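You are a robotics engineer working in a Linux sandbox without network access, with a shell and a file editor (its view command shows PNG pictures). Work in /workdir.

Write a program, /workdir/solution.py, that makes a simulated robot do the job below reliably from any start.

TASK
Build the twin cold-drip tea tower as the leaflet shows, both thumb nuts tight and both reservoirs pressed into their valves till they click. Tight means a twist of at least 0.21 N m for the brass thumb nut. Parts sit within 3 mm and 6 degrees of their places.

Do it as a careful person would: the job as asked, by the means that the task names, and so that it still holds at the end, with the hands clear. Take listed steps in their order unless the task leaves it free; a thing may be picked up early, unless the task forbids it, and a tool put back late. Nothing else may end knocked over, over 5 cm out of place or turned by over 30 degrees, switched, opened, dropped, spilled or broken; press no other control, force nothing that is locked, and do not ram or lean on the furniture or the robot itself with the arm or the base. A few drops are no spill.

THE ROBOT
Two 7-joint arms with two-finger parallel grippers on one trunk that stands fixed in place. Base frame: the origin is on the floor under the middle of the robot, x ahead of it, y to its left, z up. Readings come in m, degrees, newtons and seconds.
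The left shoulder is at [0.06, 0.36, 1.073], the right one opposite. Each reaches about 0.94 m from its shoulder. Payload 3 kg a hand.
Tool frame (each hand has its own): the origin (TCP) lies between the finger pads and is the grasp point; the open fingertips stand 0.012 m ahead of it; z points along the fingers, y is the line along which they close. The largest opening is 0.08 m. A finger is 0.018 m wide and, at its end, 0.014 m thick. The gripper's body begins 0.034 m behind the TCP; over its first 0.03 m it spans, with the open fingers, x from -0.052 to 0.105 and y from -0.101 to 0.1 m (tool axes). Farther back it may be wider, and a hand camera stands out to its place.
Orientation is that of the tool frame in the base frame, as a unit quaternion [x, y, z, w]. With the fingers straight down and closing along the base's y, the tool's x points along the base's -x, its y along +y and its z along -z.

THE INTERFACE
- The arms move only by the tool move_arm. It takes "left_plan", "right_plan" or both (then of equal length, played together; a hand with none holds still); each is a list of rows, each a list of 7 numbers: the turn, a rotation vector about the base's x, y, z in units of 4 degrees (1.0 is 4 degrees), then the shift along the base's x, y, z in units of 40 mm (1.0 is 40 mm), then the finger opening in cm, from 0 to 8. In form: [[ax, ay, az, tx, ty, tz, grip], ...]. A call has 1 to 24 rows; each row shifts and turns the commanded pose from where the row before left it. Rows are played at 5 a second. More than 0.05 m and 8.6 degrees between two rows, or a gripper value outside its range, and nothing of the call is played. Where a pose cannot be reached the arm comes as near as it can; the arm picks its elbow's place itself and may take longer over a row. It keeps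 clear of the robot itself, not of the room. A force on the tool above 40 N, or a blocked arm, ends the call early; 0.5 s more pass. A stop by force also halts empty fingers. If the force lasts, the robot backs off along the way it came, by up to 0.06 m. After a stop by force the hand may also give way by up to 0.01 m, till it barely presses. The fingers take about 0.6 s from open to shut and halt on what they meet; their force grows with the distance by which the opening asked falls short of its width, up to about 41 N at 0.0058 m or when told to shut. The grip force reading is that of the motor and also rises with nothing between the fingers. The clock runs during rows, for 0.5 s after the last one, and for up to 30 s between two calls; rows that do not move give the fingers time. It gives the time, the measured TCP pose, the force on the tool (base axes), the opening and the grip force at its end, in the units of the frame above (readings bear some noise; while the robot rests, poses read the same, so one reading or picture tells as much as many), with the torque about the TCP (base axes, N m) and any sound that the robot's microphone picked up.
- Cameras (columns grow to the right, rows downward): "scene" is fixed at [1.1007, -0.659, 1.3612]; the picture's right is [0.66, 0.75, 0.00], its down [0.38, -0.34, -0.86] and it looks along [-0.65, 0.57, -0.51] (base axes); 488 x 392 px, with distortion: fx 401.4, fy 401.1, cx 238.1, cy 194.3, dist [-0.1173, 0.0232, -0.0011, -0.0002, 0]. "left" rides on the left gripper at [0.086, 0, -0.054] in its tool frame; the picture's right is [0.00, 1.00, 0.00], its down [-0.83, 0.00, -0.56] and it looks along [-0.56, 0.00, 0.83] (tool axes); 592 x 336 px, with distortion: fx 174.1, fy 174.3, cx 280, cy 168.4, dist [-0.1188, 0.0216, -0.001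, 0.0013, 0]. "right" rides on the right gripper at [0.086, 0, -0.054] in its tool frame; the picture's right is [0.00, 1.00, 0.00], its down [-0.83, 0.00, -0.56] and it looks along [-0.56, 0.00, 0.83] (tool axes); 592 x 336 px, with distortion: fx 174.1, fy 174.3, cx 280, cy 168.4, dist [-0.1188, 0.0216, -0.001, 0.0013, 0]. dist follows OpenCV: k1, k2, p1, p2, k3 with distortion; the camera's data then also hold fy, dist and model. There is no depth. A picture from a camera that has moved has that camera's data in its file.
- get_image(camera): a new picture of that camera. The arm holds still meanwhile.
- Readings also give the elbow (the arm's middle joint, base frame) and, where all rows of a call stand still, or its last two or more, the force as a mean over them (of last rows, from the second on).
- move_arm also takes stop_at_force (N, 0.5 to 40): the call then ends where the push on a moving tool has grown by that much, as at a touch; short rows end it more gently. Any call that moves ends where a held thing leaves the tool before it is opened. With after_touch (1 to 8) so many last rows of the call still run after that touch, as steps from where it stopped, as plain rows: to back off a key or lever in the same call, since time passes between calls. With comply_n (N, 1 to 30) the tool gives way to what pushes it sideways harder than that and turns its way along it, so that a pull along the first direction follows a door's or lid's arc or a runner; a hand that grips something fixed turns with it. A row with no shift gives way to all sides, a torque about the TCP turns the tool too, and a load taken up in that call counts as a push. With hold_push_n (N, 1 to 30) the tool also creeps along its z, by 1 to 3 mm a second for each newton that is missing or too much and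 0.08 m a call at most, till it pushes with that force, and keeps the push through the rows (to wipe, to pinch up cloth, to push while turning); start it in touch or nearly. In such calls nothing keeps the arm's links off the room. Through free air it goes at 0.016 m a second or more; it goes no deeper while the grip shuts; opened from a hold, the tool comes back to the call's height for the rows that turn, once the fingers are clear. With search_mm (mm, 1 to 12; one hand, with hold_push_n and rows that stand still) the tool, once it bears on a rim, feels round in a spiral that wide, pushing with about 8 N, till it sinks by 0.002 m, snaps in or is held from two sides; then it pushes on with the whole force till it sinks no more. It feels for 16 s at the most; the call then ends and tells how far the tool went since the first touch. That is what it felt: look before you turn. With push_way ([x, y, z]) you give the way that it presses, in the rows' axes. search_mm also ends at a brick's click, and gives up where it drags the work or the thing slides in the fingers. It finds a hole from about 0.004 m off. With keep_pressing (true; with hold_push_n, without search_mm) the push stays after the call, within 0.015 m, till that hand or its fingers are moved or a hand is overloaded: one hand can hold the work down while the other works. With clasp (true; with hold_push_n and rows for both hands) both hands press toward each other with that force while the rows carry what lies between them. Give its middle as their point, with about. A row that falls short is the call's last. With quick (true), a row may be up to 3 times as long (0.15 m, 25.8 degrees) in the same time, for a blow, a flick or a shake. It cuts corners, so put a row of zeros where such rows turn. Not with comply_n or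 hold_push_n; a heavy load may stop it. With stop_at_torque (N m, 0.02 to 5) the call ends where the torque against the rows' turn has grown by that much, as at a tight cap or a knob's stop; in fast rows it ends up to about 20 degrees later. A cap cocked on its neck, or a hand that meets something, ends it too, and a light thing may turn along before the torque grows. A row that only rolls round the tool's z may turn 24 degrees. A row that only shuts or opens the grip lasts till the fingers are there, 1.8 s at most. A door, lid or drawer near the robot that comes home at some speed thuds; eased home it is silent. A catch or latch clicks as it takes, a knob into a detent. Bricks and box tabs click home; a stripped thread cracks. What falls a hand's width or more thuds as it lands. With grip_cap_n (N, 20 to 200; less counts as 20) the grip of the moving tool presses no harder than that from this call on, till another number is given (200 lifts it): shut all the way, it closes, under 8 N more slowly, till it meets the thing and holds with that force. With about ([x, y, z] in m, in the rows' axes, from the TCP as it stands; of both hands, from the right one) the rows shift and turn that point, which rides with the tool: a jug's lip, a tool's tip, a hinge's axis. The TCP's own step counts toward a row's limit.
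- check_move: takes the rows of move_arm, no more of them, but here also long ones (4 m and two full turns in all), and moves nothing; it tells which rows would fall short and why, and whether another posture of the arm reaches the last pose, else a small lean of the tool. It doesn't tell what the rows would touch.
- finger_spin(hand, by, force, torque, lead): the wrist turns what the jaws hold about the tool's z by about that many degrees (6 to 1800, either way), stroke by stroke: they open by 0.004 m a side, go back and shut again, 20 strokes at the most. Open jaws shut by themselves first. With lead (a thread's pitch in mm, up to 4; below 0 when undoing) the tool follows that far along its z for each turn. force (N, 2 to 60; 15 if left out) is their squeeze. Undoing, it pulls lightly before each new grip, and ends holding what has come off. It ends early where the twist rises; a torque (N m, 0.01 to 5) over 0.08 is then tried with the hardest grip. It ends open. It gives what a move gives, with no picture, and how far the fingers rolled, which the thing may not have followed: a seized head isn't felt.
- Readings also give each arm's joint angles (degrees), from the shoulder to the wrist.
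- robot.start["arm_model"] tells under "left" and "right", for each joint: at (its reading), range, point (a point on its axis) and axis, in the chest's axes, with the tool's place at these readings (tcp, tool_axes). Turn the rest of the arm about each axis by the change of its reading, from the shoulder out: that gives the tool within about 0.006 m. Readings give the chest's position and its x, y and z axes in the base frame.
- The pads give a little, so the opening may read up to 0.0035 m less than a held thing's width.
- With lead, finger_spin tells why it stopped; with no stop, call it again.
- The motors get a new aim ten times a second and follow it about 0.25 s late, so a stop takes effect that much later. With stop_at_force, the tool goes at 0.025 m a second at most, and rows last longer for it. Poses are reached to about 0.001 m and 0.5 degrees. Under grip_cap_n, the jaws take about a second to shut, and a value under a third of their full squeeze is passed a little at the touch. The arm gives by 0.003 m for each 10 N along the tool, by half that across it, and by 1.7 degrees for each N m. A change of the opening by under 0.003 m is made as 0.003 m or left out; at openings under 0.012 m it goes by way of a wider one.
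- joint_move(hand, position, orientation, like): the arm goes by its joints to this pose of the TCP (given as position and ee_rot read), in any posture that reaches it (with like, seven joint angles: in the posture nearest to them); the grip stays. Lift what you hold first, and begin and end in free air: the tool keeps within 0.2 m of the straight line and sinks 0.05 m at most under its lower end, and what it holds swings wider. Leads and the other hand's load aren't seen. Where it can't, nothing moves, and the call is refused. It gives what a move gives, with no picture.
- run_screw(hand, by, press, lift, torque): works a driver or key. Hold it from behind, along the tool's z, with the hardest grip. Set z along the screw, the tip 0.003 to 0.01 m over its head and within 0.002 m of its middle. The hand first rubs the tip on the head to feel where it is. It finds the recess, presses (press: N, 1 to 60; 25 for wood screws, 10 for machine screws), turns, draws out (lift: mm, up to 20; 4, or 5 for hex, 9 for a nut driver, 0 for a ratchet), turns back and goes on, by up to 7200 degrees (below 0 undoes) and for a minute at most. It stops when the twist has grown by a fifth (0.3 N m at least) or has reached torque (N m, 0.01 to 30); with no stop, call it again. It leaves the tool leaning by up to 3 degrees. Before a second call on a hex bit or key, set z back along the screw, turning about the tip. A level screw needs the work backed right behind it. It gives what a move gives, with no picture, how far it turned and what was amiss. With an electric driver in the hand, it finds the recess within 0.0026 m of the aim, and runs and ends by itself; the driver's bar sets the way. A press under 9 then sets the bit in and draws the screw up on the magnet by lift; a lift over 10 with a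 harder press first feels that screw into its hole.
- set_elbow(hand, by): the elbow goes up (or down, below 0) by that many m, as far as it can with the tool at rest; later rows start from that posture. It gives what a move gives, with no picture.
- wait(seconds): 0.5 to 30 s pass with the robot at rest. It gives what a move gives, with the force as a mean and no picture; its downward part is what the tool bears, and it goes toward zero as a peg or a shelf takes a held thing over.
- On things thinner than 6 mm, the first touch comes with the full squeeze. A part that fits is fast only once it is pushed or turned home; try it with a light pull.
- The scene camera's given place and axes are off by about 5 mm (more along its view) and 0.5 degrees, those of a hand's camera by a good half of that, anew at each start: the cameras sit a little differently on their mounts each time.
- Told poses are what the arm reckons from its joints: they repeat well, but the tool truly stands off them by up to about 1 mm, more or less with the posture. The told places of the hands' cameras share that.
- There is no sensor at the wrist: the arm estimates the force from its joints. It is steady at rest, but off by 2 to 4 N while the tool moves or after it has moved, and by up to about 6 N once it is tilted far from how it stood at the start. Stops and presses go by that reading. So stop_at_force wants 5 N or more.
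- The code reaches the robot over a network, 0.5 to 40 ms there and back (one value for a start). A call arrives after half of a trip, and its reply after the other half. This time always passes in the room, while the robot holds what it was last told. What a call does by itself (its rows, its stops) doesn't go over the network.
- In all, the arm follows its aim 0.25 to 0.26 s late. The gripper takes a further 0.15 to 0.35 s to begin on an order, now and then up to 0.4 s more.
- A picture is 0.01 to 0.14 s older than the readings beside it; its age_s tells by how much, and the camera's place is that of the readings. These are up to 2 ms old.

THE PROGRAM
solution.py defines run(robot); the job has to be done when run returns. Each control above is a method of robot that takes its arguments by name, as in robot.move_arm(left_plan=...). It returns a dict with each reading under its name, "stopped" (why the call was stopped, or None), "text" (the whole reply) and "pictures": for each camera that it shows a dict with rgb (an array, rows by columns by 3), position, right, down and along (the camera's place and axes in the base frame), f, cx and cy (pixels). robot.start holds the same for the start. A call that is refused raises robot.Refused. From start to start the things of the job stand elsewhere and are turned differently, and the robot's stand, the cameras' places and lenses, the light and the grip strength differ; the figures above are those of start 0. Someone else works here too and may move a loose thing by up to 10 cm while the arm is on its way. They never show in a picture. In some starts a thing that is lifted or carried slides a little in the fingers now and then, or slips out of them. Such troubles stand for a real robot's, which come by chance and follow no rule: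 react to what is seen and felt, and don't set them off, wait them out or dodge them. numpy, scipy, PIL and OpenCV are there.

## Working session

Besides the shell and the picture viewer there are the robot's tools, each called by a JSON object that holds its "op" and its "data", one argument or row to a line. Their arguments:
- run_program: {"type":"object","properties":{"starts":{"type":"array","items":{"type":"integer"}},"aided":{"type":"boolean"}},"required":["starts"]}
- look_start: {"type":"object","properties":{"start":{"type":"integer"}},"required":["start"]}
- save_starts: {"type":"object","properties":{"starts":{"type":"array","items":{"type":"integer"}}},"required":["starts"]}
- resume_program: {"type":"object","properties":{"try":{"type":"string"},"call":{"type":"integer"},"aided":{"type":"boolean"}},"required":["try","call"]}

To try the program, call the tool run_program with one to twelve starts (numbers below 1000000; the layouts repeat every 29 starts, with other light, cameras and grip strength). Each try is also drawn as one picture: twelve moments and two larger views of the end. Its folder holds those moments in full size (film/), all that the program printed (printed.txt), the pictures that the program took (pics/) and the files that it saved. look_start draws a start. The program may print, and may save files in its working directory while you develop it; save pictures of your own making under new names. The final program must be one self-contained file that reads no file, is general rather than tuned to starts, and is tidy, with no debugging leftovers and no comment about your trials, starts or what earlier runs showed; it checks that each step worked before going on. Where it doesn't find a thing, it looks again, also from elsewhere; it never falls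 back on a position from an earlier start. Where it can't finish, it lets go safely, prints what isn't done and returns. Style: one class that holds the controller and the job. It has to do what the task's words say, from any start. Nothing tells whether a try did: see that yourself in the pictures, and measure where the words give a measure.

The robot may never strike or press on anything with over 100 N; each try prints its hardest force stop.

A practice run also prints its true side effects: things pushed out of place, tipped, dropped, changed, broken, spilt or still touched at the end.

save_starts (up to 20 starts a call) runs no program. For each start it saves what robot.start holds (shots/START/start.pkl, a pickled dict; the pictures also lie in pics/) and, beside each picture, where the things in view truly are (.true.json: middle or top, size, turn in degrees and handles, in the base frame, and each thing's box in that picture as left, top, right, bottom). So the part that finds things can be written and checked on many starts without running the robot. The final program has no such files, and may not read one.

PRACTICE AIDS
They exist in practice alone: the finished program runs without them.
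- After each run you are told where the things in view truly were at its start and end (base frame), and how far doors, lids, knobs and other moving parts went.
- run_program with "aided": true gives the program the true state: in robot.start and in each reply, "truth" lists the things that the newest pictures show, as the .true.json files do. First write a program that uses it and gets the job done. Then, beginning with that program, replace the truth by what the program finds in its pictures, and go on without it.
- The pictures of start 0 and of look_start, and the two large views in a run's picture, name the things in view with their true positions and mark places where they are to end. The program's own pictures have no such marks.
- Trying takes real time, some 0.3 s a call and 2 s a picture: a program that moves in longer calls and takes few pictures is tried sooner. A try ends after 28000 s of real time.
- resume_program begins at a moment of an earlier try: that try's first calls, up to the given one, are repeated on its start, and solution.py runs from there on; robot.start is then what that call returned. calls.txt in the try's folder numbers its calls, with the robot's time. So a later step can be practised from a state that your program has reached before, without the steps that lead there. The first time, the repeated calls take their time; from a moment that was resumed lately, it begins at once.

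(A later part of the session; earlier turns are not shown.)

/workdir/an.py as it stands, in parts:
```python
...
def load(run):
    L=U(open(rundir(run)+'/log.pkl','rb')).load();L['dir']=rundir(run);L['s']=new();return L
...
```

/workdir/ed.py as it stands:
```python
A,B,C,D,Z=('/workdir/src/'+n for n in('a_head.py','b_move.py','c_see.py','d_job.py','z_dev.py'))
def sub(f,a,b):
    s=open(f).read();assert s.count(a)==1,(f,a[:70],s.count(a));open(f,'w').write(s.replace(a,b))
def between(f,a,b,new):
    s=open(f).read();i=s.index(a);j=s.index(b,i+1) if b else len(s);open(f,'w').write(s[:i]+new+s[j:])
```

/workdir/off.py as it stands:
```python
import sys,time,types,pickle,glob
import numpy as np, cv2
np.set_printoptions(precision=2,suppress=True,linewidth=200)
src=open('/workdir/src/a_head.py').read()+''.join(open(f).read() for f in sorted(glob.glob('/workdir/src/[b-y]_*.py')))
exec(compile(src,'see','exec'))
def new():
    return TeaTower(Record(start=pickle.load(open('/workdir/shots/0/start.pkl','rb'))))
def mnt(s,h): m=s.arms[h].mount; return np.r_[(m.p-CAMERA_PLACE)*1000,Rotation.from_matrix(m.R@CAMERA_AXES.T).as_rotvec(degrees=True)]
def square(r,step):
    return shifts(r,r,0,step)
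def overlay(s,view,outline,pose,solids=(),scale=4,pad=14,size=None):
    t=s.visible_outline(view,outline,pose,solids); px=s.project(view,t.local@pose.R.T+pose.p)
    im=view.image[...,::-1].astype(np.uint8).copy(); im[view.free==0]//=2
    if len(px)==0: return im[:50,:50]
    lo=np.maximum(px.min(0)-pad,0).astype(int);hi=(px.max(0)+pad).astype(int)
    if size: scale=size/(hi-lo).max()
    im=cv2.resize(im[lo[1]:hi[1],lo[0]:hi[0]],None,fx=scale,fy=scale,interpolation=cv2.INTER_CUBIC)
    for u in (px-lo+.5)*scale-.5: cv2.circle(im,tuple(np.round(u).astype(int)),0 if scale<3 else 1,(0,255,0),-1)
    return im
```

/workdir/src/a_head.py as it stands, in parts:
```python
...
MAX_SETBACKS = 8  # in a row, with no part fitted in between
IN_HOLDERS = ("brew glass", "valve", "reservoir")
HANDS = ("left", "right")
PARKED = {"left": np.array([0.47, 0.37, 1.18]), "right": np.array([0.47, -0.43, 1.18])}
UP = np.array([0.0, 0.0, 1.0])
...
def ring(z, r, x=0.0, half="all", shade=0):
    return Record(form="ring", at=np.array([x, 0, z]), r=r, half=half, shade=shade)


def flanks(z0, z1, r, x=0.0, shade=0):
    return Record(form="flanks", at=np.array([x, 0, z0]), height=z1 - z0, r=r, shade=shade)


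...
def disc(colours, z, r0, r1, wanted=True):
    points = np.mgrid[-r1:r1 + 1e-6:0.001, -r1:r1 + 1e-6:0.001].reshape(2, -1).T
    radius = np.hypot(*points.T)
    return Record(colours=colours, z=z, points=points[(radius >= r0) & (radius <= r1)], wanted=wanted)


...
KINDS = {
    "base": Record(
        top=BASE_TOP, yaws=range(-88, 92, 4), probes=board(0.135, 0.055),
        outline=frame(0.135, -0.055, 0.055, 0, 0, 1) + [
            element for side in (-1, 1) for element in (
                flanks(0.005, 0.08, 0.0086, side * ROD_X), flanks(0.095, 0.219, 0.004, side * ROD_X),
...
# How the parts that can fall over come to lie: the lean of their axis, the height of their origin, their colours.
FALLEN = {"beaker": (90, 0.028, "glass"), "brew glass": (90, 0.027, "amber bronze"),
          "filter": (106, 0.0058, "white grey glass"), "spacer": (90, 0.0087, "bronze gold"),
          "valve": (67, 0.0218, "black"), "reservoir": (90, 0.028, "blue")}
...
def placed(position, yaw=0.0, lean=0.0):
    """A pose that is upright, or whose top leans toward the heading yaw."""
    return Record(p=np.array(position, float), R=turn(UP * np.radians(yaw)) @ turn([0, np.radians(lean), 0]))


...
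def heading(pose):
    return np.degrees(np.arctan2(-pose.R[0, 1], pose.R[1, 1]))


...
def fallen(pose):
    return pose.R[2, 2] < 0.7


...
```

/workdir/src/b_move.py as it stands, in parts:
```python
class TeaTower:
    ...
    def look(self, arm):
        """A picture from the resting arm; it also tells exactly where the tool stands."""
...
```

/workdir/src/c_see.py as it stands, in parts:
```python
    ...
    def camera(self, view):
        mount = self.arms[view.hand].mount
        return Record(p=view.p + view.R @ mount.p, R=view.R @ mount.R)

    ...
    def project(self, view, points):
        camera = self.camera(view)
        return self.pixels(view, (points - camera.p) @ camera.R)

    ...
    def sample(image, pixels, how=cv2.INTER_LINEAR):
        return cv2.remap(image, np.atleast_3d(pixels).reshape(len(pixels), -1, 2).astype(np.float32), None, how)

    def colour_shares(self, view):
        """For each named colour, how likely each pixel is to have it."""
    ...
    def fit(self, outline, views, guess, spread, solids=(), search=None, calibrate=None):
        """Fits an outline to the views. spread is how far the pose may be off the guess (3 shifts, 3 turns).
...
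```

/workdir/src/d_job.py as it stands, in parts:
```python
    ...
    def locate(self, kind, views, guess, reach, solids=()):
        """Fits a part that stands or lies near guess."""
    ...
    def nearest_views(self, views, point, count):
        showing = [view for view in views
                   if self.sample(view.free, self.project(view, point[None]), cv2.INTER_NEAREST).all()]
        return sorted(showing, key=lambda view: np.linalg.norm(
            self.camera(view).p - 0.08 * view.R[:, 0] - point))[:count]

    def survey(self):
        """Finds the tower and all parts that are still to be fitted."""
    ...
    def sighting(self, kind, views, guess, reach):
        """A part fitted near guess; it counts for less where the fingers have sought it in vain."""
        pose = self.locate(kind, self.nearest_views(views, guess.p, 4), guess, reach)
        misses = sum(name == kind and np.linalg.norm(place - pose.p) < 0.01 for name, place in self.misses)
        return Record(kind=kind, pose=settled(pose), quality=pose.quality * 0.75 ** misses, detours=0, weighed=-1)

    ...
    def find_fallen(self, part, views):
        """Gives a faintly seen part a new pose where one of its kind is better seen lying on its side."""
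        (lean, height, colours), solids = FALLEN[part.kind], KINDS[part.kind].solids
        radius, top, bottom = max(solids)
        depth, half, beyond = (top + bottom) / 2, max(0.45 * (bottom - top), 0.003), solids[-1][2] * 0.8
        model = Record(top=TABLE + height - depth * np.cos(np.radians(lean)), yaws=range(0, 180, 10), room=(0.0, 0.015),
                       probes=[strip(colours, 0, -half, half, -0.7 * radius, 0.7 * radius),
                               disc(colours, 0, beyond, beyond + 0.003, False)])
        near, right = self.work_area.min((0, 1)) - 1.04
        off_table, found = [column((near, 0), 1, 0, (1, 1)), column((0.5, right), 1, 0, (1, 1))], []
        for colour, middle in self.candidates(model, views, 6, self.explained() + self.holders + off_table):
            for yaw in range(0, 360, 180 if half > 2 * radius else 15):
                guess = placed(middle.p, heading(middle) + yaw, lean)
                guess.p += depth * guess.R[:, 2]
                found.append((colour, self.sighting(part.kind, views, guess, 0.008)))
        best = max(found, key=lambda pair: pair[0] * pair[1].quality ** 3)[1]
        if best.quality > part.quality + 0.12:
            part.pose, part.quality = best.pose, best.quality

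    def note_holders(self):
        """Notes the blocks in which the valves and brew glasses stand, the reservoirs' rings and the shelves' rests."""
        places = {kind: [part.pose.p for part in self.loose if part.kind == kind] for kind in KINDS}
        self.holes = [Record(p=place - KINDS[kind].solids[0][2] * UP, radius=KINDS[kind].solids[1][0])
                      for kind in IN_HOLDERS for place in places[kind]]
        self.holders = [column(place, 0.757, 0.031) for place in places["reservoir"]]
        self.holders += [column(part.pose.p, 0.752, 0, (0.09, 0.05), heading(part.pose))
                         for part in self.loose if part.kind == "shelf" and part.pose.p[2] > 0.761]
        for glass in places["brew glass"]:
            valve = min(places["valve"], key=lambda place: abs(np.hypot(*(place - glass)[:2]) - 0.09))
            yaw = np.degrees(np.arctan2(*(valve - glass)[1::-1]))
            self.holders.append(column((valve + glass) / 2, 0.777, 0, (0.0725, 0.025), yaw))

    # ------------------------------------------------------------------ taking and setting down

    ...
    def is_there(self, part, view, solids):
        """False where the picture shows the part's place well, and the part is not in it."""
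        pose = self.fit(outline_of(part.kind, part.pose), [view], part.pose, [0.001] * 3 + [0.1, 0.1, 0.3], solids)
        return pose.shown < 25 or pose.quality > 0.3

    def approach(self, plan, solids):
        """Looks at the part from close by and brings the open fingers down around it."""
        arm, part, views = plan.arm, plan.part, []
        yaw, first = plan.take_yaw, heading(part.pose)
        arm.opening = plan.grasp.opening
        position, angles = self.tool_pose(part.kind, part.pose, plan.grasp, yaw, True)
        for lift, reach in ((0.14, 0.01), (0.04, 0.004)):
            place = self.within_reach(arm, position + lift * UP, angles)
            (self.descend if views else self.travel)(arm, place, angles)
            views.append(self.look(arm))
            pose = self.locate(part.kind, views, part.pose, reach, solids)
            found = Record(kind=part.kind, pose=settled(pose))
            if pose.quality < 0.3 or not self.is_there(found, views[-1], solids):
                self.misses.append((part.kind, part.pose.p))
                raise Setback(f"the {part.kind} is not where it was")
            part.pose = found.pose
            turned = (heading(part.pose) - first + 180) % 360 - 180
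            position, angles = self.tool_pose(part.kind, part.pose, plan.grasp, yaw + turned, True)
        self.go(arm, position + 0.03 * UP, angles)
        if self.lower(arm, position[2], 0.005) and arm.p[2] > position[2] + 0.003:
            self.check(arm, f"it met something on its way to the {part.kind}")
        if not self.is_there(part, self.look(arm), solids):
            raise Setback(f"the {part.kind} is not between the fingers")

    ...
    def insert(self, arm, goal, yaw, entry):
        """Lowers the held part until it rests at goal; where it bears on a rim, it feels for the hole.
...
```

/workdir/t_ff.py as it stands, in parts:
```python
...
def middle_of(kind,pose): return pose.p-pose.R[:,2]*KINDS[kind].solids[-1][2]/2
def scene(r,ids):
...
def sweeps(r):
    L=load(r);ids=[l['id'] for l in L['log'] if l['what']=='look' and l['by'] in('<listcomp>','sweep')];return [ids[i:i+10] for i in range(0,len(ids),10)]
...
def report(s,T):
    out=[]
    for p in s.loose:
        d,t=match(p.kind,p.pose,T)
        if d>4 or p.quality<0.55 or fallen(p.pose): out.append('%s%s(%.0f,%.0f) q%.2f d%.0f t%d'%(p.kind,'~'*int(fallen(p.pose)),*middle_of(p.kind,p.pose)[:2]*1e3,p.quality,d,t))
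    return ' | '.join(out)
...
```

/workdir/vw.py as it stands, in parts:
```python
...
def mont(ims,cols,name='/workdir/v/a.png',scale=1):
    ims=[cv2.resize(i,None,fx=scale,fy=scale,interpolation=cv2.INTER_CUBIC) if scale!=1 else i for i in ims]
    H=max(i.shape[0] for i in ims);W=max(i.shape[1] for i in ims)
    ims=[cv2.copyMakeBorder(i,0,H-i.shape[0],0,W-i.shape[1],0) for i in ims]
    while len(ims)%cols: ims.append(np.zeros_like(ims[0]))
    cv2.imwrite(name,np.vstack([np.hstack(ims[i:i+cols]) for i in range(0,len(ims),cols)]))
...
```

View /workdir/v/a.png

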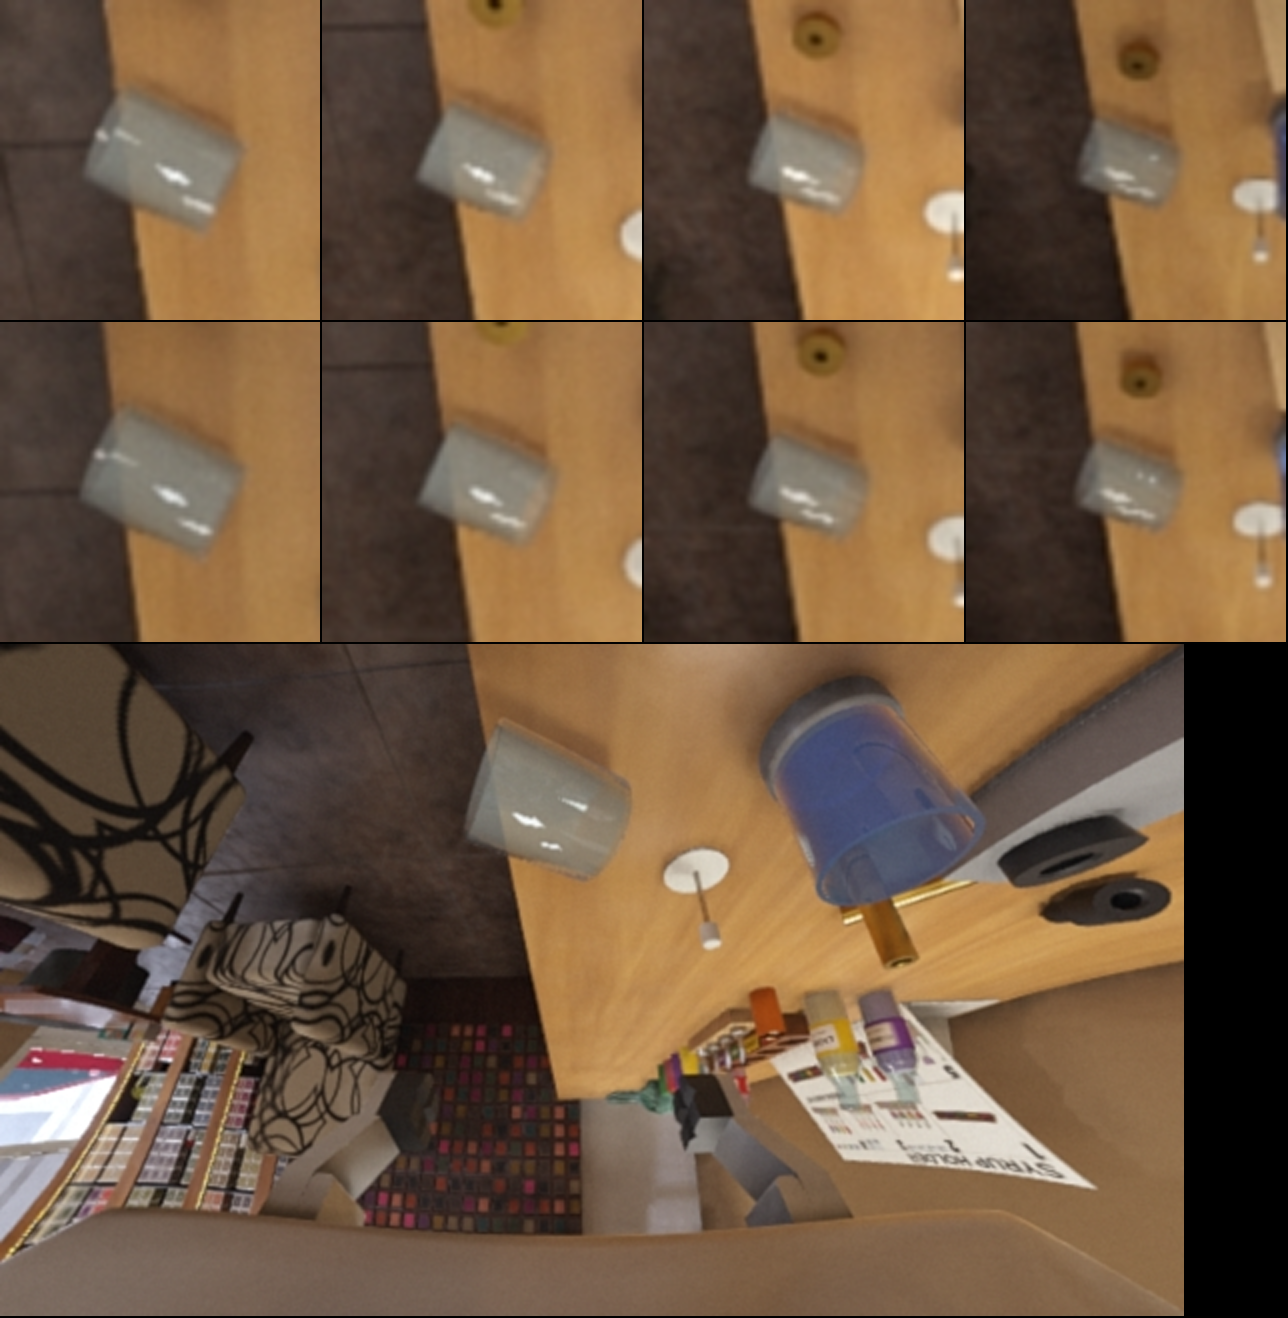

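```bash
cd /workdir && export OMP_NUM_THREADS=1 && cat > /tmp/b2.py <<'EOF'
import sys;sys.path.insert(0,'/workdir')
from t_ff import *
S=sweeps('026_start63')
for ids in (S[2],S[3],S[6]):
    L,s,V,T=scene('026_start63',ids)
    c=np.array([0.776,-0.236,0.768])
    for v in s.nearest_views(V,c,3):
        u=s.project(v,c[None])[0].astype(int)
        print({k:round(float(x[u[1]-7:u[1]+8,u[0]-7:u[0]+8].mean()),2) for k,x in s.colour_shares(v).items() if x[u[1]-7:u[1]+8,u[0]-7:u[0]+8].mean()>0.02})
    oc=s.candidates
    def cand(model,*a,**k):
        r=oc(model,*a,**k)
        if 'glass' in model.probes[0].colours.split()[:1]: print('cand',[(round(float(c),2),(p.p[:2]*1e3).round().tolist(),round(heading(p))) for c,p in r])
        return r
    s.candidates=cand
    s.survey();print(report(s,T))
    ims=[]
    for yaw in range(0,360,15):
        g=placed(c,yaw,90);g.p+=0.033*g.R[:,2]
        p=s.sighting('beaker',V,g,0.008);print(yaw,round(p.quality,2),(middle_of('beaker',p.pose)*1e3).round(),round(heading(p.pose)),end=' | ')
    print()
EOF
python /tmp/b2.py
```

```text
{'grey': 0.81, 'white': 0.13, 'blue': 0.02}
{'grey': 0.75, 'white': 0.18, 'blue': 0.02}
{'grey': 0.55, 'white': 0.36, 'glass': 0.04}
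cand [(0.91, [330.0, -228.0], 0), (0.61, [330.0, -230.0], 0), (0.18, [824.0, -124.0], 0), (0.18, [808.0, -232.0], 0), (0.16, [758.0, 62.0], 0), (0.14, [530.0, 42.0], 0), (0.12, [450.0, 292.0], 0)]
cand [(0.25, [710.0, -80.0], 90), (0.25, [330.0, -196.0], 120), (0.24, [346.0, -200.0], 40), (0.23, [716.0, -66.0], 50), (0.23, [314.0, -200.0], 140), (0.23, [528.0, -24.0], 10)]
reservoir(752,-97) q0.50 d-1 t0 | valve~(865,231) q0.51 d14 t67 | nut(589,-213) q0.85 d93 t0 | spacer~(863,52) q0.79 d3 t90 | brew glass~(441,-230) q0.58 d1 t90 | beaker(805,-222) q0.27 d33 t90
0 0.35 [ 769. -227.  767.] 0 | 15 0.32 [ 780. -232.  768.] 14 | 30 0.36 [ 774. -239.  768.] 37 | 45 0.61 [ 774. -235.  768.] 60 | 60 0.61 [ 774. -235.  767.] 60 | 75 0.5 [ 775. -237.  768.] 67 | 90 0.32 [ 768. -231.  767.] 85 | 105 0.31 [ 780. -233.  768.] 101 | 120 0.27 [ 778. -233.  768.] 117 | 135 0.36 [ 775. -237.  769.] 136 | 150 0.32 [ 774. -246.  768.] 154 | 165 0.28 [ 775. -232.  769.] 172 | 180 0.38 [ 767. -227.  767.] -180 | 195 0.33 [ 781. -233.  769.] -166 | 210 0.33 [ 773. -236.  767.] -145 | 225 0.62 [ 774. -235.  768.] -120 | 240 0.63 [ 774. -235.  767.] -119 | 255 0.49 [ 771. -237.  765.] -110 | 270 0.36 [ 769. -234.  766.] -98 | 285 0.32 [ 774. -233.  768.] -80 | 300 0.29 [ 776. -233.  768.] -66 | 315 0.34 [ 775. -237.  769.] -44 | 330 0.32 [ 776. -244.  767.] -24 | 345 0.33 [ 775. -235.  767.] -13 | 
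{'grey': 0.8, 'white': 0.14, 'blue': 0.02}
{'grey': 0.77, 'white': 0.16, 'blue': 0.02}
{'grey': 0.58, 'white': 0.34, 'glass': 0.03}
cand [(0.95, [330.0, -228.0], 0), (0.27, [805.0, -222.0], 0), (0.64, [328.0, -228.0], 0), (0.19, [828.0, -116.0], 0), (0.18, [804.0, -228.0], 0), (0.13, [500.0, -200.0], 0), (0.12, [480.0, 294.0], 0), (0.12, [528.0, 42.0], 0)]
cand [(0.29, [330.0, -216.0], 170), (0.24, [708.0, -84.0], 60), (0.24, [788.0, -214.0], 140), (0.24, [340.0, -228.0], 90), (0.23, [718.0, -72.0], 40), (0.22, [776.0, -204.0], 10)]
cand [(0.29, [330.0, -216.0], 170), (0.24, [708.0, -84.0], 60), (0.24, [788.0, -214.0], 140), (0.24, [340.0, -228.0], 90), (0.23, [718.0, -72.0], 40), (0.22, [776.0, -204.0], 10)]
valve~(874,222) q0.49 d2 t67 | nut(588,-213) q0.87 d93 t0 | spacer~(863,53) q0.67 d2 t90 | brew glass~(441,-231) q0.53 d1 t90 | beaker(331,-228) q0.46 d1 t0 | beaker(798,-223) q0.25 d26 t90
0 0.33 [ 782. -229.  770.] -1 | 15 0.31 [ 784. -233.  767.] 14 | 30 0.31 [ 770. -230.  768.] 39 | 45 0.64 [ 774. -235.  767.] 60 | 60 0.65 [ 774. -235.  767.] 61 | 75 0.38 [ 767. -236.  768.] 72 | 90 0.38 [ 767. -235.  767.] 85 | 105 0.34 [ 774. -232.  768.] 96 | 120 0.3 [ 777. -234.  767.] 116 | 135 0.34 [ 778. -236.  769.] 137 | 150 0.31 [ 774. -246.  768.] 155 | 165 0.25 [ 774. -238.  767.] 167 | 180 0.36 [ 784. -228.  770.] -180 | 195 0.29 [ 784. -233.  767.] -166 | 210 0.3 [ 770. -230.  767.] -140 | 225 0.64 [ 773. -235.  768.] -120 | 240 0.63 [ 774. -235.  767.] -119 | 255 0.43 [ 770. -237.  765.] -110 | 270 0.4 [ 768. -235.  767.] -95 | 285 0.34 [ 774. -232.  767.] -84 | 300 0.32 [ 778. -234.  767.] -65 | 315 0.36 [ 778. -236.  768.] -44 | 330 0.32 [ 775. -245.  767.] -24 | 345 0.25 [ 775. -238.  767.] -14 | 
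{'grey': 0.81, 'white': 0.13, 'blue': 0.02}
{'grey': 0.77, 'white': 0.16, 'blue': 0.02}
{'grey': 0.55, 'white': 0.37, 'glass': 0.03}
cand [(0.18, [828.0, -116.0], 0), (0.18, [804.0, -228.0], 0), (0.13, [480.0, 294.0], 0), (0.13, [500.0, -200.0], 0), (0.11, [600.0, 302.0], 0), (0.11, [756.0, 58.0], 0)]
cand [(0.24, [708.0, -84.0], 60), (0.24, [786.0, -214.0], 150), (0.23, [718.0, -72.0], 40), (0.22, [710.0, -100.0], 90), (0.22, [774.0, -204.0], 10), (0.22, [478.0, -34.0], 10)]
reservoir(753,-96) q0.54 d-1 t0 | reservoir(557,42) q0.42 d-1 t0 | valve~(874,220) q0.48 d1 t67 | nut(588,-213) q0.89 d93 t0 | spacer~(863,52) q0.69 d2 t90 | brew glass~(442,-231) q0.54 d0 t90 | beaker~(718,-91) q0.41 d156 t90
0 0.38 [ 784. -228.  769.] 0 | 15 0.34 [ 781. -232.  770.] 11 | 30 0.28 [ 770. -229.  768.] 36 | 45 0.66 [ 773. -235.  768.] 60 | 60 0.66 [ 773. -235.  768.] 61 | 75 0.45 [ 773. -237.  768.] 68 | 90 0.38 [ 767. -235.  767.] 86 | 105 0.29 [ 772. -232.  768.] 96 | 120 0.35 [ 778. -233.  768.] 115 | 135 0.4 [ 778. -236.  767.] 138 | 150 0.32 [ 774. -245.  768.] 156 | 165 0.23 [ 779. -235.  769.] 170 | 180 0.42 [ 784. -228.  769.] -180 | 195 0.33 [ 782. -232.  769.] -169 | 210 0.28 [ 770. -229.  768.] -144 | 225 0.64 [ 773. -235.  768.] -120 | 240 0.66 [ 773. -235.  768.] -119 | 255 0.46 [ 773. -237.  768.] -112 | 270 0.41 [ 767. -235.  767.] -96 | 285 0.33 [ 772. -232.  768.] -85 | 300 0.34 [ 778. -233.  768.] -65 | 315 0.37 [ 778. -236.  767.] -43 | 330 0.31 [ 774. -245.  768.] -24 | 345 0.24 [ 779. -235.  767.] -10 | 
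```

```bash
cd /workdir && export OMP_NUM_THREADS=1 && cat > /tmp/b3.py <<'EOF'
import sys;sys.path.insert(0,'/workdir')
from t_ff import *
def openness(s,kind,pose,views):
    r,_,length=KINDS[kind].solids[0]
    pts=disc('',0,0,0.7*r).points[::7];pts=np.c_[pts,0*pts[:,0]]
    out=[]
    for v in views:
        sight=s.camera(v).p-pose.p;sl=abs(sight@pose.R[:,2])/np.linalg.norm(sight)
        px=[s.project(v,(pts-z*UP)@pose.R.T+pose.p) for z in (0,length/2,length)]
        if not all(s.sample(v.free,p,cv2.INTER_NEAREST).all() for p in px): continue
        c=[np.median(s.sample(v.image,p)[:,0],0) for p in px]
        out.append((round(sl,2),round(float(np.linalg.norm(c[0]-c[1])-np.linalg.norm(c[2]-c[1])))))
    return out
for run,ns,kind,o,yaw in (('026_start63',(2,3,6),'beaker',[0.774,-0.235,0.768],-120),('026_start63',(2,3),'brew glass',[0.479,-0.249,0.767],None),('026_start37',(2,3),'reservoir',[0.731,0.152,0.768],181),('026_start37',(2,3),'brew glass',[0.758,0.083,0.767],160)):
    S=sweeps(run)
    for n in ns:
        L,s,V,T=scene(run,S[n])
        g=placed(o,yaw if yaw else -26,90)
        if kind=='beaker': g.p+=0.033*g.R[:,2]
        p=s.sighting(kind,V,g,0.008)
        print(run,kind,round(p.quality,2),openness(s,kind,p.pose,s.nearest_views(V,p.pose.p,10)))
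EOF
python /tmp/b3.py
```

```text
026_start63 beaker 0.54 [(np.float64(0.14), 28), (np.float64(0.02), 92), (np.float64(0.08), 78), (np.float64(0.14), 57), (np.float64(0.6), 26), (np.float64(0.49), 58), (np.float64(0.38), -24)]
026_start63 beaker 0.63 [(np.float64(0.12), 11), (np.float64(0.02), 55), (np.float64(0.13), 41), (np.float64(0.21), 42), (np.float64(0.6), 38), (np.float64(0.49), 25), (np.float64(0.37), 6), (np.float64(0.25), 17)]
026_start63 beaker 0.65 [(np.float64(0.12), 13), (np.float64(0.02), 52), (np.float64(0.14), 37), (np.float64(0.21), 45), (np.float64(0.6), 41), (np.float64(0.48), 27), (np.float64(0.36), 5), (np.float64(0.25), 19)]
026_start63 brew glass 0.51 [(np.float64(0.19), -19), (np.float64(0.43), -5), (np.float64(0.47), -11), (np.float64(0.37), 2), (np.float64(0.54), 3), (np.float64(0.58), -1)]
026_start63 brew glass 0.52 [(np.float64(0.4), -1), (np.float64(0.14), -10), (np.float64(0.44), -5), (np.float64(0.52), 8), (np.float64(0.35), 0), (np.float64(0.56), 2)]
026_start37 reservoir 0.54 [(np.float64(0.2), 15), (np.float64(0.46), 9), (np.float64(0.64), 8), (np.float64(0.17), 18), (np.float64(0.76), 48), (np.float64(0.38), 11), (np.float64(0.55), 14)]
026_start37 reservoir 0.6 [(np.float64(0.14), 13), (np.float64(0.41), 8), (np.float64(0.61), 3), (np.float64(0.73), 4), (np.float64(0.12), 2), (np.float64(0.34), 3), (np.float64(0.51), 2)]
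026_start37 brew glass 0.58 [(np.float64(0.29), 13), (np.float64(0.51), 11), (np.float64(0.0), 10), (np.float64(0.66), 5), (np.float64(0.22), 15), (np.float64(0.39), 16), (np.float64(0.75), 8)]
026_start37 brew glass 0.59 [(np.float64(0.25), 18), (np.float64(0.49), 13), (np.float64(0.64), 7), (np.float64(0.06), 9), (np.float64(0.16), 25), (np.float64(0.34), 17), (np.float64(0.74), 0)]
```

```bash
cd /workdir && export OMP_NUM_THREADS=1 && cat > /tmp/b3.py <<'EOF'
import sys;sys.path.insert(0,'/workdir')
from t_ff import *
def openness(s,kind,pose,views,ims):
    r,_,length=KINDS[kind].solids[0]
    pts=disc('',0,0,0.8*r).points[::7];pts=np.c_[pts,0*pts[:,0]]
    out=[]
    for v in views:
        sight=s.camera(v).p-pose.p;sl=abs(sight@pose.R[:,2])/np.linalg.norm(sight)
        px=[s.project(v,(pts-z*UP)@pose.R.T+pose.p) for z in (0,length/2,length)]
        if not all(s.sample(v.free,p,cv2.INTER_NEAREST).all() for p in px): continue
        sh=s.colour_shares(v);g=(sh['grey']+sh['white']).astype(np.float32)
        out.append('%.2f:'%sl+'/'.join('%.2f'%s.sample(g,p).mean() for p in px))
        if sl>0.3:
            u=px[1].mean(0).astype(int);im=v.image[...,::-1].astype(np.uint8)
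            im=cv2.copyMakeBorder(im,30,30,30,30,0)[u[1]:u[1]+60,u[0]:u[0]+60]
            ims.append(cv2.resize(im,None,fx=4,fy=4,interpolation=cv2.INTER_CUBIC))
    return out
rows=[]
for run,ns,kind,o in (('026_start63',(2,3),'beaker',[0.774,-0.235,0.768]),('021_start36',(1,2),'beaker',[0.965,-0.155,0.768])):
    S=sweeps(run)
    for n in ns:
        L,s,V,T=scene(run,S[n]);best=[]
        for yaw in range(180,360,15):
            g=placed(o,yaw,90);g.p+=0.033*g.R[:,2];best.append(s.sighting(kind,V,g,0.008))
        p=max(best,key=lambda p:p.quality);ims=[]
        print(run,kind,round(p.quality,2),round(heading(p.pose)),openness(s,kind,p.pose,s.nearest_views(V,p.pose.p,10),ims));rows.append(hs(ims[:5]))
cv2.imwrite('/workdir/v/a.png',vs(rows))
EOF
python /tmp/b3.py
```

```text
026_start63 beaker 0.62 -120 ['0.12:0.76/0.92/0.06', '0.02:0.54/0.91/0.05', '0.13:0.77/0.92/0.31', '0.21:0.83/0.92/0.43', '0.57:0.73/0.92/0.44', '0.44:0.03/0.90/0.07', '0.32:0.83/0.89/0.01']
026_start63 beaker 0.63 -119 ['0.12:0.75/0.91/0.07', '0.02:0.51/0.91/0.05', '0.13:0.74/0.93/0.29', '0.21:0.84/0.93/0.46', '0.60:0.73/0.90/0.49', '0.49:0.70/0.91/0.12', '0.37:0.84/0.89/0.00', '0.25:0.80/0.89/0.07']
021_start36 beaker 0.16 -64 ['0.22:0.00/0.00/0.00', '0.28:0.00/0.00/0.00', '0.32:0.00/0.00/0.00', '0.78:0.00/0.00/0.00', '0.78:0.00/0.00/0.00', '0.35:0.00/0.00/0.00', '0.37:0.00/0.00/0.00']
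021_start36 beaker 0.77 -26 ['0.65:0.16/0.72/0.07', '0.73:0.20/0.59/0.10', '0.78:0.10/0.42/0.14', '0.78:0.21/0.57/0.21', '0.81:0.32/0.55/0.24']
```

View /workdir/v/a.png

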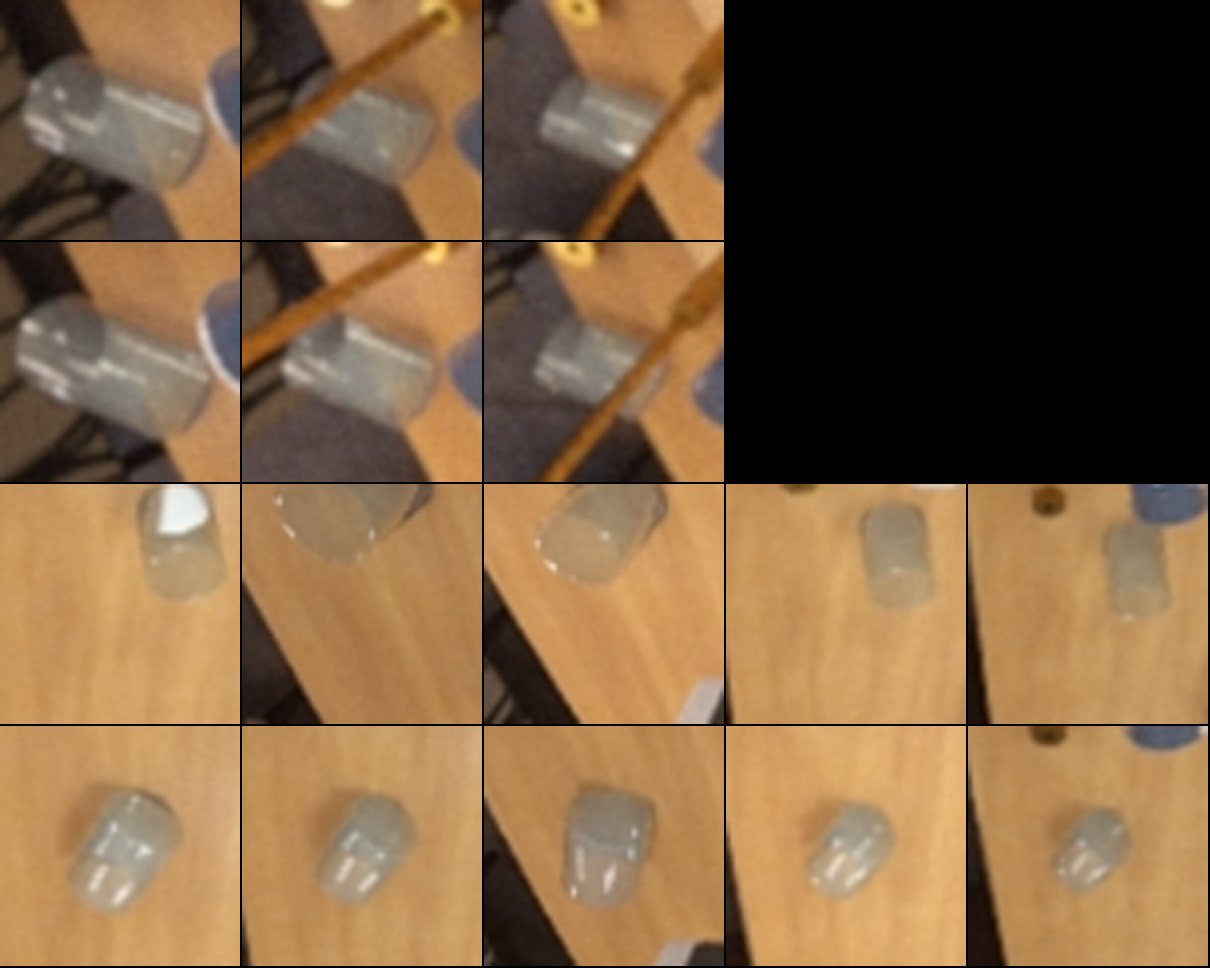

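```bash
cd /workdir && export OMP_NUM_THREADS=1 && cat > /tmp/e2.py <<'EOF'
import sys;sys.path.insert(0,'/workdir')
from ed import *
sub(A,'''FALLEN = {"beaker": (90, 0.028, "glass"), "brew glass": (90, 0.027, "amber bronze"),
''','''FALLEN = {"beaker": (90, 0.028, "grey white glass"), "brew glass": (90, 0.027, "amber bronze"),
''')
sub(A,'''IN_HOLDERS = ("brew glass", "valve", "reservoir")
''','''IN_HOLDERS = ("brew glass", "valve", "reservoir")
VESSELS = ("beaker", "brew glass", "reservoir")
''')
sub(D,'''        if best.quality > part.quality + 0.12:
            part.pose, part.quality = best.pose, best.quality
''','''        if best.quality > part.quality + 0.12:
            if part.kind in VESSELS:
                other_end = placed(best.pose.p - bottom * best.pose.R[:, 2], heading(best.pose) + 180, lean)
                best = max(best, self.sighting(part.kind, views, other_end, 0.004),
                           key=lambda vessel: vessel.quality + 0.1 * self.looks_open(vessel, views))
            part.pose, part.quality = best.pose, best.quality

    def looks_open(self, vessel, views):
        """Whether a fallen vessel is more see-through at its top than at its bottom, as it is at its mouth."""
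        (radius, _, length), pose, lead = KINDS[vessel.kind].solids[0], vessel.pose, []
        across = disc("", 0, 0, 0.7 * radius).points @ pose.R[:, :2].T
        for view in self.nearest_views(views, pose.p, 8):
            top, body, bottom = (np.median(self.sample(view.image, self.project(view, across + middle)), 0)
                                 for middle in np.linspace(pose.p, pose.p - length * pose.R[:, 2], 3))
            lead.append(np.linalg.norm(top - body) - np.linalg.norm(bottom - body))
        return sum(np.sign(lead)) > 0
''')
sub(D,'''        if not self.is_there(part, self.look(arm), solids):
''','''        if not (self.is_there(part, self.look(arm), solids) or fallen(part.pose)):
''')
EOF
python /tmp/e2.py; sed -i 's/if d>4 or p.quality<0.55 or fallen(p.pose): out.append(.*/if (d>4 and p.kind!="nut") or p.quality<0.45 or fallen(p.pose): out.append("%s%s(%.0f,%.0f|%.0f) q%.2f d%.0f t%d"%(p.kind,"~"*int(fallen(p.pose)),*middle_of(p.kind,p.pose)[:2]*1e3,heading(p.pose),p.quality,d,t))/' t_ff.py; (timeout 550 python t_ff.py 026_start63 > /tmp/f1.txt 2>&1 &  timeout 550 python t_ff.py 026_start37 021_start36 > /tmp/f2.txt 2>&1; wait); cat /tmp/f1.txt /tmp/f2.txt
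```

```text
026_start63 0 T10 brew glass(556,42|0) q0.42 d3 t0
026_start63 1 T30 valve~(874,220|-170) q0.52 d2 t67 | spacer~(863,53|133) q0.74 d3 t90 | brew glass~(441,-231|-24) q0.62 d1 t90 | beaker~(773,-235|-120) q0.68 d3 t90
026_start63 2 T30 valve~(865,231|-110) q0.51 d14 t67 | spacer~(863,52|133) q0.79 d3 t90 | brew glass~(466,-242|156) q0.48 d26 t90 | beaker~(774,-235|-120) q0.62 d3 t90
026_start63 3 T35 valve~(874,222|-162) q0.49 d2 t67 | spacer~(863,53|133) q0.67 d2 t90 | brew glass~(441,-231|-24) q0.53 d1 t90 | beaker~(774,-235|-119) q0.63 d2 t90 | beaker(798,-223|0) q0.25 d26 t90
026_start63 4 T34 valve~(874,220|-173) q0.52 d2 t67 | spacer~(863,53|133) q0.77 d3 t90 | brew glass~(441,-231|-25) q0.59 d1 t90 | beaker~(773,-235|-119) q0.65 d3 t90 | beaker~(323,-233|175) q0.52 d10 t0
026_start63 5 T36 valve~(873,220|-170) q0.47 d1 t67 | spacer~(866,50|-47) q0.65 d5 t90 | brew glass~(465,-242|156) q0.54 d26 t90 | beaker~(774,-235|-118) q0.60 d2 t90
026_start63 6 T36 reservoir(557,42|0) q0.42 d-1 t0 | valve~(874,220|-173) q0.48 d1 t67 | spacer~(863,52|133) q0.69 d2 t90 | brew glass~(442,-231|-25) q0.54 d0 t90 | beaker~(773,-235|-119) q0.67 d3 t90
026_start63 7 T36 valve~(874,220|-171) q0.53 d2 t67 | spacer~(863,53|133) q0.79 d3 t90 | brew glass~(441,-231|-25) q0.60 d1 t90 | beaker~(773,-235|-119) q0.66 d3 t90
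026_start63 8 T36 valve~(863,231|-101) q0.48 d15 t67 | spacer~(863,52|133) q0.71 d2 t90 | brew glass~(465,-242|156) q0.53 d25 t90 | beaker~(775,-236|-119) q0.63 d2 t90
026_start63 9 T36 valve~(873,220|-170) q0.50 d1 t67 | spacer~(863,53|134) q0.78 d3 t90 | brew glass~(441,-230|-24) q0.58 d2 t90 | beaker~(774,-236|-119) q0.64 d2 t90
026_start63 10 T35 valve~(874,220|-172) q0.53 d1 t67 | spacer~(864,52|133) q0.78 d3 t90 | brew glass~(441,-231|-24) q0.58 d1 t90 | beaker~(773,-235|-120) q0.62 d3 t90
026_start63 11 T29 valve~(873,220|-170) q0.50 d1 t67 | spacer~(863,52|134) q0.73 d3 t90 | brew glass~(467,-243|157) q0.48 d27 t90 | beaker~(774,-236|-119) q0.68 d2 t90
026_start37 0 T10 
026_start37 1 T31 reservoir~(771,152|-178) q0.60 d-1 t0 | spacer~(340,2|101) q0.72 d1 t90 | filter~(842,-229|-113) q0.73 d2 t106 | brew glass~(796,70|158) q0.63 d2 t90
026_start37 2 T32 reservoir~(771,153|-179) q0.56 d-1 t0 | spacer~(334,1|101) q0.58 d6 t90 | filter~(841,-230|-114) q0.67 d2 t106 | brew glass~(795,70|158) q0.62 d3 t90
026_start37 3 T32 reservoir~(772,152|-178) q0.60 d-1 t0 | spacer~(778,239|60) q0.85 d2 t90 | filter~(840,-227|-113) q0.73 d3 t106 | brew glass~(796,68|158) q0.58 d1 t90
026_start37 4 T31 reservoir~(771,153|-179) q0.66 d-1 t0 | spacer~(778,239|-120) q0.79 d2 t90 | filter~(842,-228|-112) q0.71 d2 t106 | brew glass~(795,68|157) q0.57 d2 t90
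026_start37 5 T31 reservoir~(771,153|-179) q0.61 d-1 t0 | spacer~(778,239|60) q0.88 d2 t90 | filter~(841,-229|-114) q0.66 d2 t106 | brew glass~(796,69|160) q0.60 d2 t90
026_start37 6 T31 reservoir~(772,153|-178) q0.59 d-1 t0 | spacer~(778,239|59) q0.82 d2 t90 | filter~(841,-229|-113) q0.67 d2 t106 | brew glass~(797,68|159) q0.60 d1 t90
026_start37 7 T31 reservoir~(771,153|-178) q0.65 d-1 t0 | spacer~(778,239|-120) q0.81 d2 t90 | filter~(842,-229|-112) q0.76 d1 t106 | brew glass~(796,68|159) q0.60 d1 t90
026_start37 8 T32 reservoir~(771,153|-179) q0.62 d-1 t0 | spacer~(778,239|-120) q0.85 d2 t90 | filter~(842,-230|-112) q0.64 d2 t106 | brew glass~(796,69|160) q0.57 d1 t90
026_start37 9 T32 reservoir~(772,153|-178) q0.67 d-1 t0 | spacer~(338,-159|-179) q0.79 d3 t90 | filter~(839,-229|-114) q0.76 d4 t106 | brew glass~(797,69|159) q0.61 d1 t90
021_start36 0 T11 
021_start36 1 T12 
021_start36 2 T17 beaker~(964,-156|154) q0.75 d1 t90
021_start36 3 T17 beaker~(964,-155|153) q0.74 d1 t90
021_start36 4 T16 beaker~(964,-155|153) q0.76 d1 t90
021_start36 5 T16 beaker~(965,-155|153) q0.82 d0 t90
021_start36 6 T17 beaker~(965,-156|152) q0.72 d1 t90
021_start36 7 T15 beaker~(965,-155|153) q0.71 d1 t90
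021_start36 8 T16 beaker~(965,-155|154) q0.77 d1 t90
```

```bash
cd /workdir && export OMP_NUM_THREADS=1 && cat > /tmp/b3.py <<'EOF'
import sys;sys.path.insert(0,'/workdir')
from t_ff import *
def openness(s,kind,pose,views):
    r,_,length=KINDS[kind].solids[0]
    across=disc('',0,0,0.7*r).points@pose.R[:,:2].T
    out=[]
    for v in views:
        sight=s.camera(v).p-pose.p;sl=(sight@pose.R[:,2])/np.linalg.norm(sight)
        c=[np.median(s.sample(v.image,s.project(v,across+m))[:,0],0) for m in (pose.p,pose.p-length*pose.R[:,2])]
        out.append('%.2f:%.0f/%.0f'%(sl,c[0][2],c[1][2])+'(r%.0f/%.0f)'%(c[0][0],c[1][0]))
    return ' '.join(out)
for run,ns,kind,o,yaw in (('026_start63',(2,3),'beaker',[0.774,-0.235,0.768],-120),('021_start36',(2,3),'beaker',[0.965,-0.155,0.768],-26),('026_start37',(2,3),'reservoir',[0.731,0.152,0.768],181)):
    S=sweeps(run)
    for n in ns:
        L,s,V,T=scene(run,S[n])
        g=placed(o,yaw,90)
        if kind=='beaker': g.p+=0.033*g.R[:,2]
        p=s.sighting(kind,V,g,0.008)
        print(run,kind,round(p.quality,2),openness(s,kind,p.pose,s.nearest_views(V,p.pose.p,8)))
EOF
python /tmp/b3.py
```

```text
026_start63 beaker 0.54 -0.14:98/105(r109/139) -0.02:64/113(r79/163) 0.08:77/116(r93/163) 0.14:73/95(r87/136) -0.60:97/109(r112/149) -0.49:43/91(r131/138) -0.38:99/62(r116/140) -0.28:84/91(r100/151)
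026_start63 beaker 0.63 -0.12:93/90(r106/132) 0.02:78/104(r91/155) 0.13:86/101(r98/145) 0.21:86/97(r98/141) -0.60:98/107(r114/151) -0.49:101/106(r124/161) -0.37:99/91(r113/161) -0.25:94/95(r113/162)
021_start36 beaker 0.76 -0.65:140/117(r185/155) -0.73:132/110(r176/146) -0.78:120/103(r164/137) -0.78:145/126(r195/163) -0.81:125/110(r170/145) -0.83:142/119(r191/155)
021_start36 beaker 0.72 -0.60:137/118(r179/155) -0.68:145/120(r193/161) -0.75:123/105(r168/140) -0.74:143/119(r193/159) -0.82:124/108(r170/141) -0.78:137/119(r186/157) -0.81:140/119(r189/156)
026_start37 reservoir 0.54 0.20:145/152(r110/94) 0.46:137/146(r90/87) 0.64:143/152(r97/92) 0.17:130/144(r102/93) 0.76:139/146(r132/90) 0.38:134/142(r96/87) 0.55:141/151(r103/92) 0.67:139/117(r110/137)
026_start37 reservoir 0.6 0.14:152/162(r113/103) 0.41:161/169(r104/101) 0.61:142/146(r89/92) 0.73:140/149(r93/92) 0.12:138/138(r97/103) 0.34:140/143(r92/92) 0.51:140/142(r91/89) 0.64:142/142(r94/119)
```

```bash
cd /workdir && export OMP_NUM_THREADS=1 && cat > /tmp/b4.py <<'EOF'
import sys;sys.path.insert(0,'/workdir')
from t_ff import *
L=load('026_start63');s=L['s'];ims=[]
for l in L['log']:
    if l['what']!='look': continue
    i=l['id'];T=[t for t in L['views'][i][3] or [] if 'beaker' in t['name']]
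    s.arms[L['views'][i][0]].mount=l['mount']
    if not T: continue
    v=view(L,i)
    for t in T:
        c=np.array(t['centre']);d=np.linalg.norm(s.camera(v).p-c)
        if d<0.24 and (t['tilt']>30 or i in(36,38,200,202)):
            u=s.project(v,c[None])[0].astype(int);h=int(174*0.06/d)
            if not(0<u[0]<592 and 0<u[1]<336): continue
            im=cv2.copyMakeBorder(v.image[...,::-1].astype(np.uint8),h,h,h,h,0)[u[1]:u[1]+2*h,u[0]:u[0]+2*h]
            im=cv2.resize(im,(320,320),interpolation=cv2.INTER_CUBIC);cv2.putText(im,'%d t%d d%.2f'%(i,t['tilt'],d),(3,14),0,0.5,(0,255,0));ims.append(im)
print(len(ims));mont(ims[:12],4)
EOF
python /tmp/b4.py
```

```text
4
```

View /workdir/v/a.png

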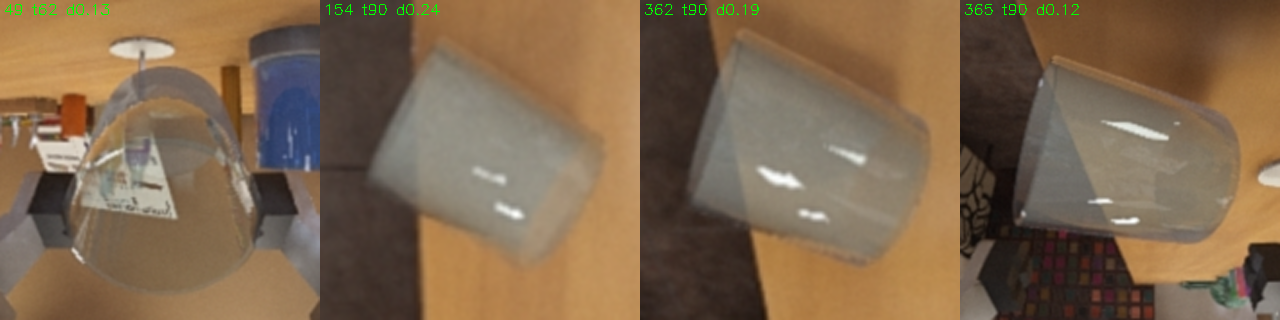

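```bash
cd /workdir && export OMP_NUM_THREADS=1 && cat > /tmp/b5.py <<'EOF'
import sys;sys.path.insert(0,'/workdir')
from t_ff import *
import off
G=TeaTower.fit.__globals__
data=[]
for run,ns,o,yaw in (('026_start63',(1,2,3,4,5,6),[0.774,-0.235,0.768],-120),('021_start36',(2,3,4,5),[0.965,-0.155,0.768],-26)):
    S=sweeps(run)
    for n in ns:
        L,s,V,T=scene(run,S[n]);data.append((s,s.nearest_views(V,np.array(o),4),o,yaw))
    if run[2]=='6':
        for i in (154,362,365): data.append((s,[view(L,i)],o,yaw))
for name,ol in (('plain',[flanks(-0.066,0,0.028),ring(0,0.028,half='top'),ring(-0.066,0.028,half='bottom')]),
   ('r24',[flanks(-0.062,0,0.028),ring(0,0.028,half='top'),ring(-0.066,0.024,half='bottom')]),
   ('r25',[flanks(-0.062,0,0.028),ring(0,0.028,half='top'),ring(-0.066,0.025,half='bottom')]),
   ('r25near',[flanks(-0.062,0,0.028),ring(0,0.028),ring(-0.066,0.025,half='near')]),
   ('upright',KINDS['beaker'].outline),
   ('taper',[flanks(-0.03,0,0.028),flanks(-0.062,-0.03,0.027),ring(0,0.028),ring(-0.066,0.025,half='bottom')]),
   ('allrings',[flanks(-0.062,0,0.028),ring(0,0.028),ring(-0.066,0.026)]),
   ):
    G['outline_of']=lambda k,p:ol
    out=[]
    for s,V,o,yaw in data:
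        q=[]
        for y in (yaw,yaw+180):
            g=placed(o,y,90);g.p+=0.033*g.R[:,2];q.append(s.locate('beaker',V,g,0.004).quality)
        out.append('%.2f%+.2f'%(q[0],q[0]-q[1]))
    print('%-8s'%name,' '.join(out))
EOF
python /tmp/b5.py
```

```text
plain    0.64-0.02 0.54-0.02 0.63-0.00 0.63-0.01 0.62+0.02 0.65-0.01 0.70-0.01 0.84-0.01 0.81+0.01 0.76+0.01 0.72+0.00 0.75-0.00 0.80+0.00
r24      0.71+0.11 0.64-0.00 0.68+0.02 0.68+0.05 0.63-0.02 0.68+0.03 0.79+0.08 0.84+0.00 0.74+0.02 0.73-0.03 0.73+0.06 0.74+0.02 0.78-0.03
r25      0.72+0.08 0.64+0.03 0.68+0.00 0.66+0.03 0.64-0.00 0.70+0.03 0.73+0.06 0.84+0.00 0.75+0.02 0.75-0.03 0.74+0.03 0.78+0.03 0.82+0.02
r25near  0.69+0.11 0.64+0.09 0.66+0.10 0.67+0.07 0.62+0.04 0.68+0.10 0.64+0.03 0.84+0.15 0.75+0.06 0.70-0.08 0.63-0.08 0.65-0.10 0.71-0.09
upright  0.63+0.08 0.56+0.08 0.66+0.14 0.63+0.06 0.63+0.12 0.67+0.11 0.65+0.16 0.84+0.31 0.77+0.23 0.71-0.01 0.65-0.08 0.66-0.11 0.74-0.06
taper    0.65+0.05 0.66+0.16 0.66+0.08 0.65+0.06 0.64+0.04 0.70+0.11 0.65+0.03 0.72+0.14 0.69+0.19 0.72-0.03 0.71+0.04 0.68-0.08 0.76-0.04
allrings 0.60+0.02 0.55-0.02 0.59+0.03 0.60+0.01 0.57-0.02 0.58-0.01 0.54-0.14 0.67+0.00 0.62-0.10 0.74+0.01 0.70+0.04 0.73+0.04 0.77+0.03
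```

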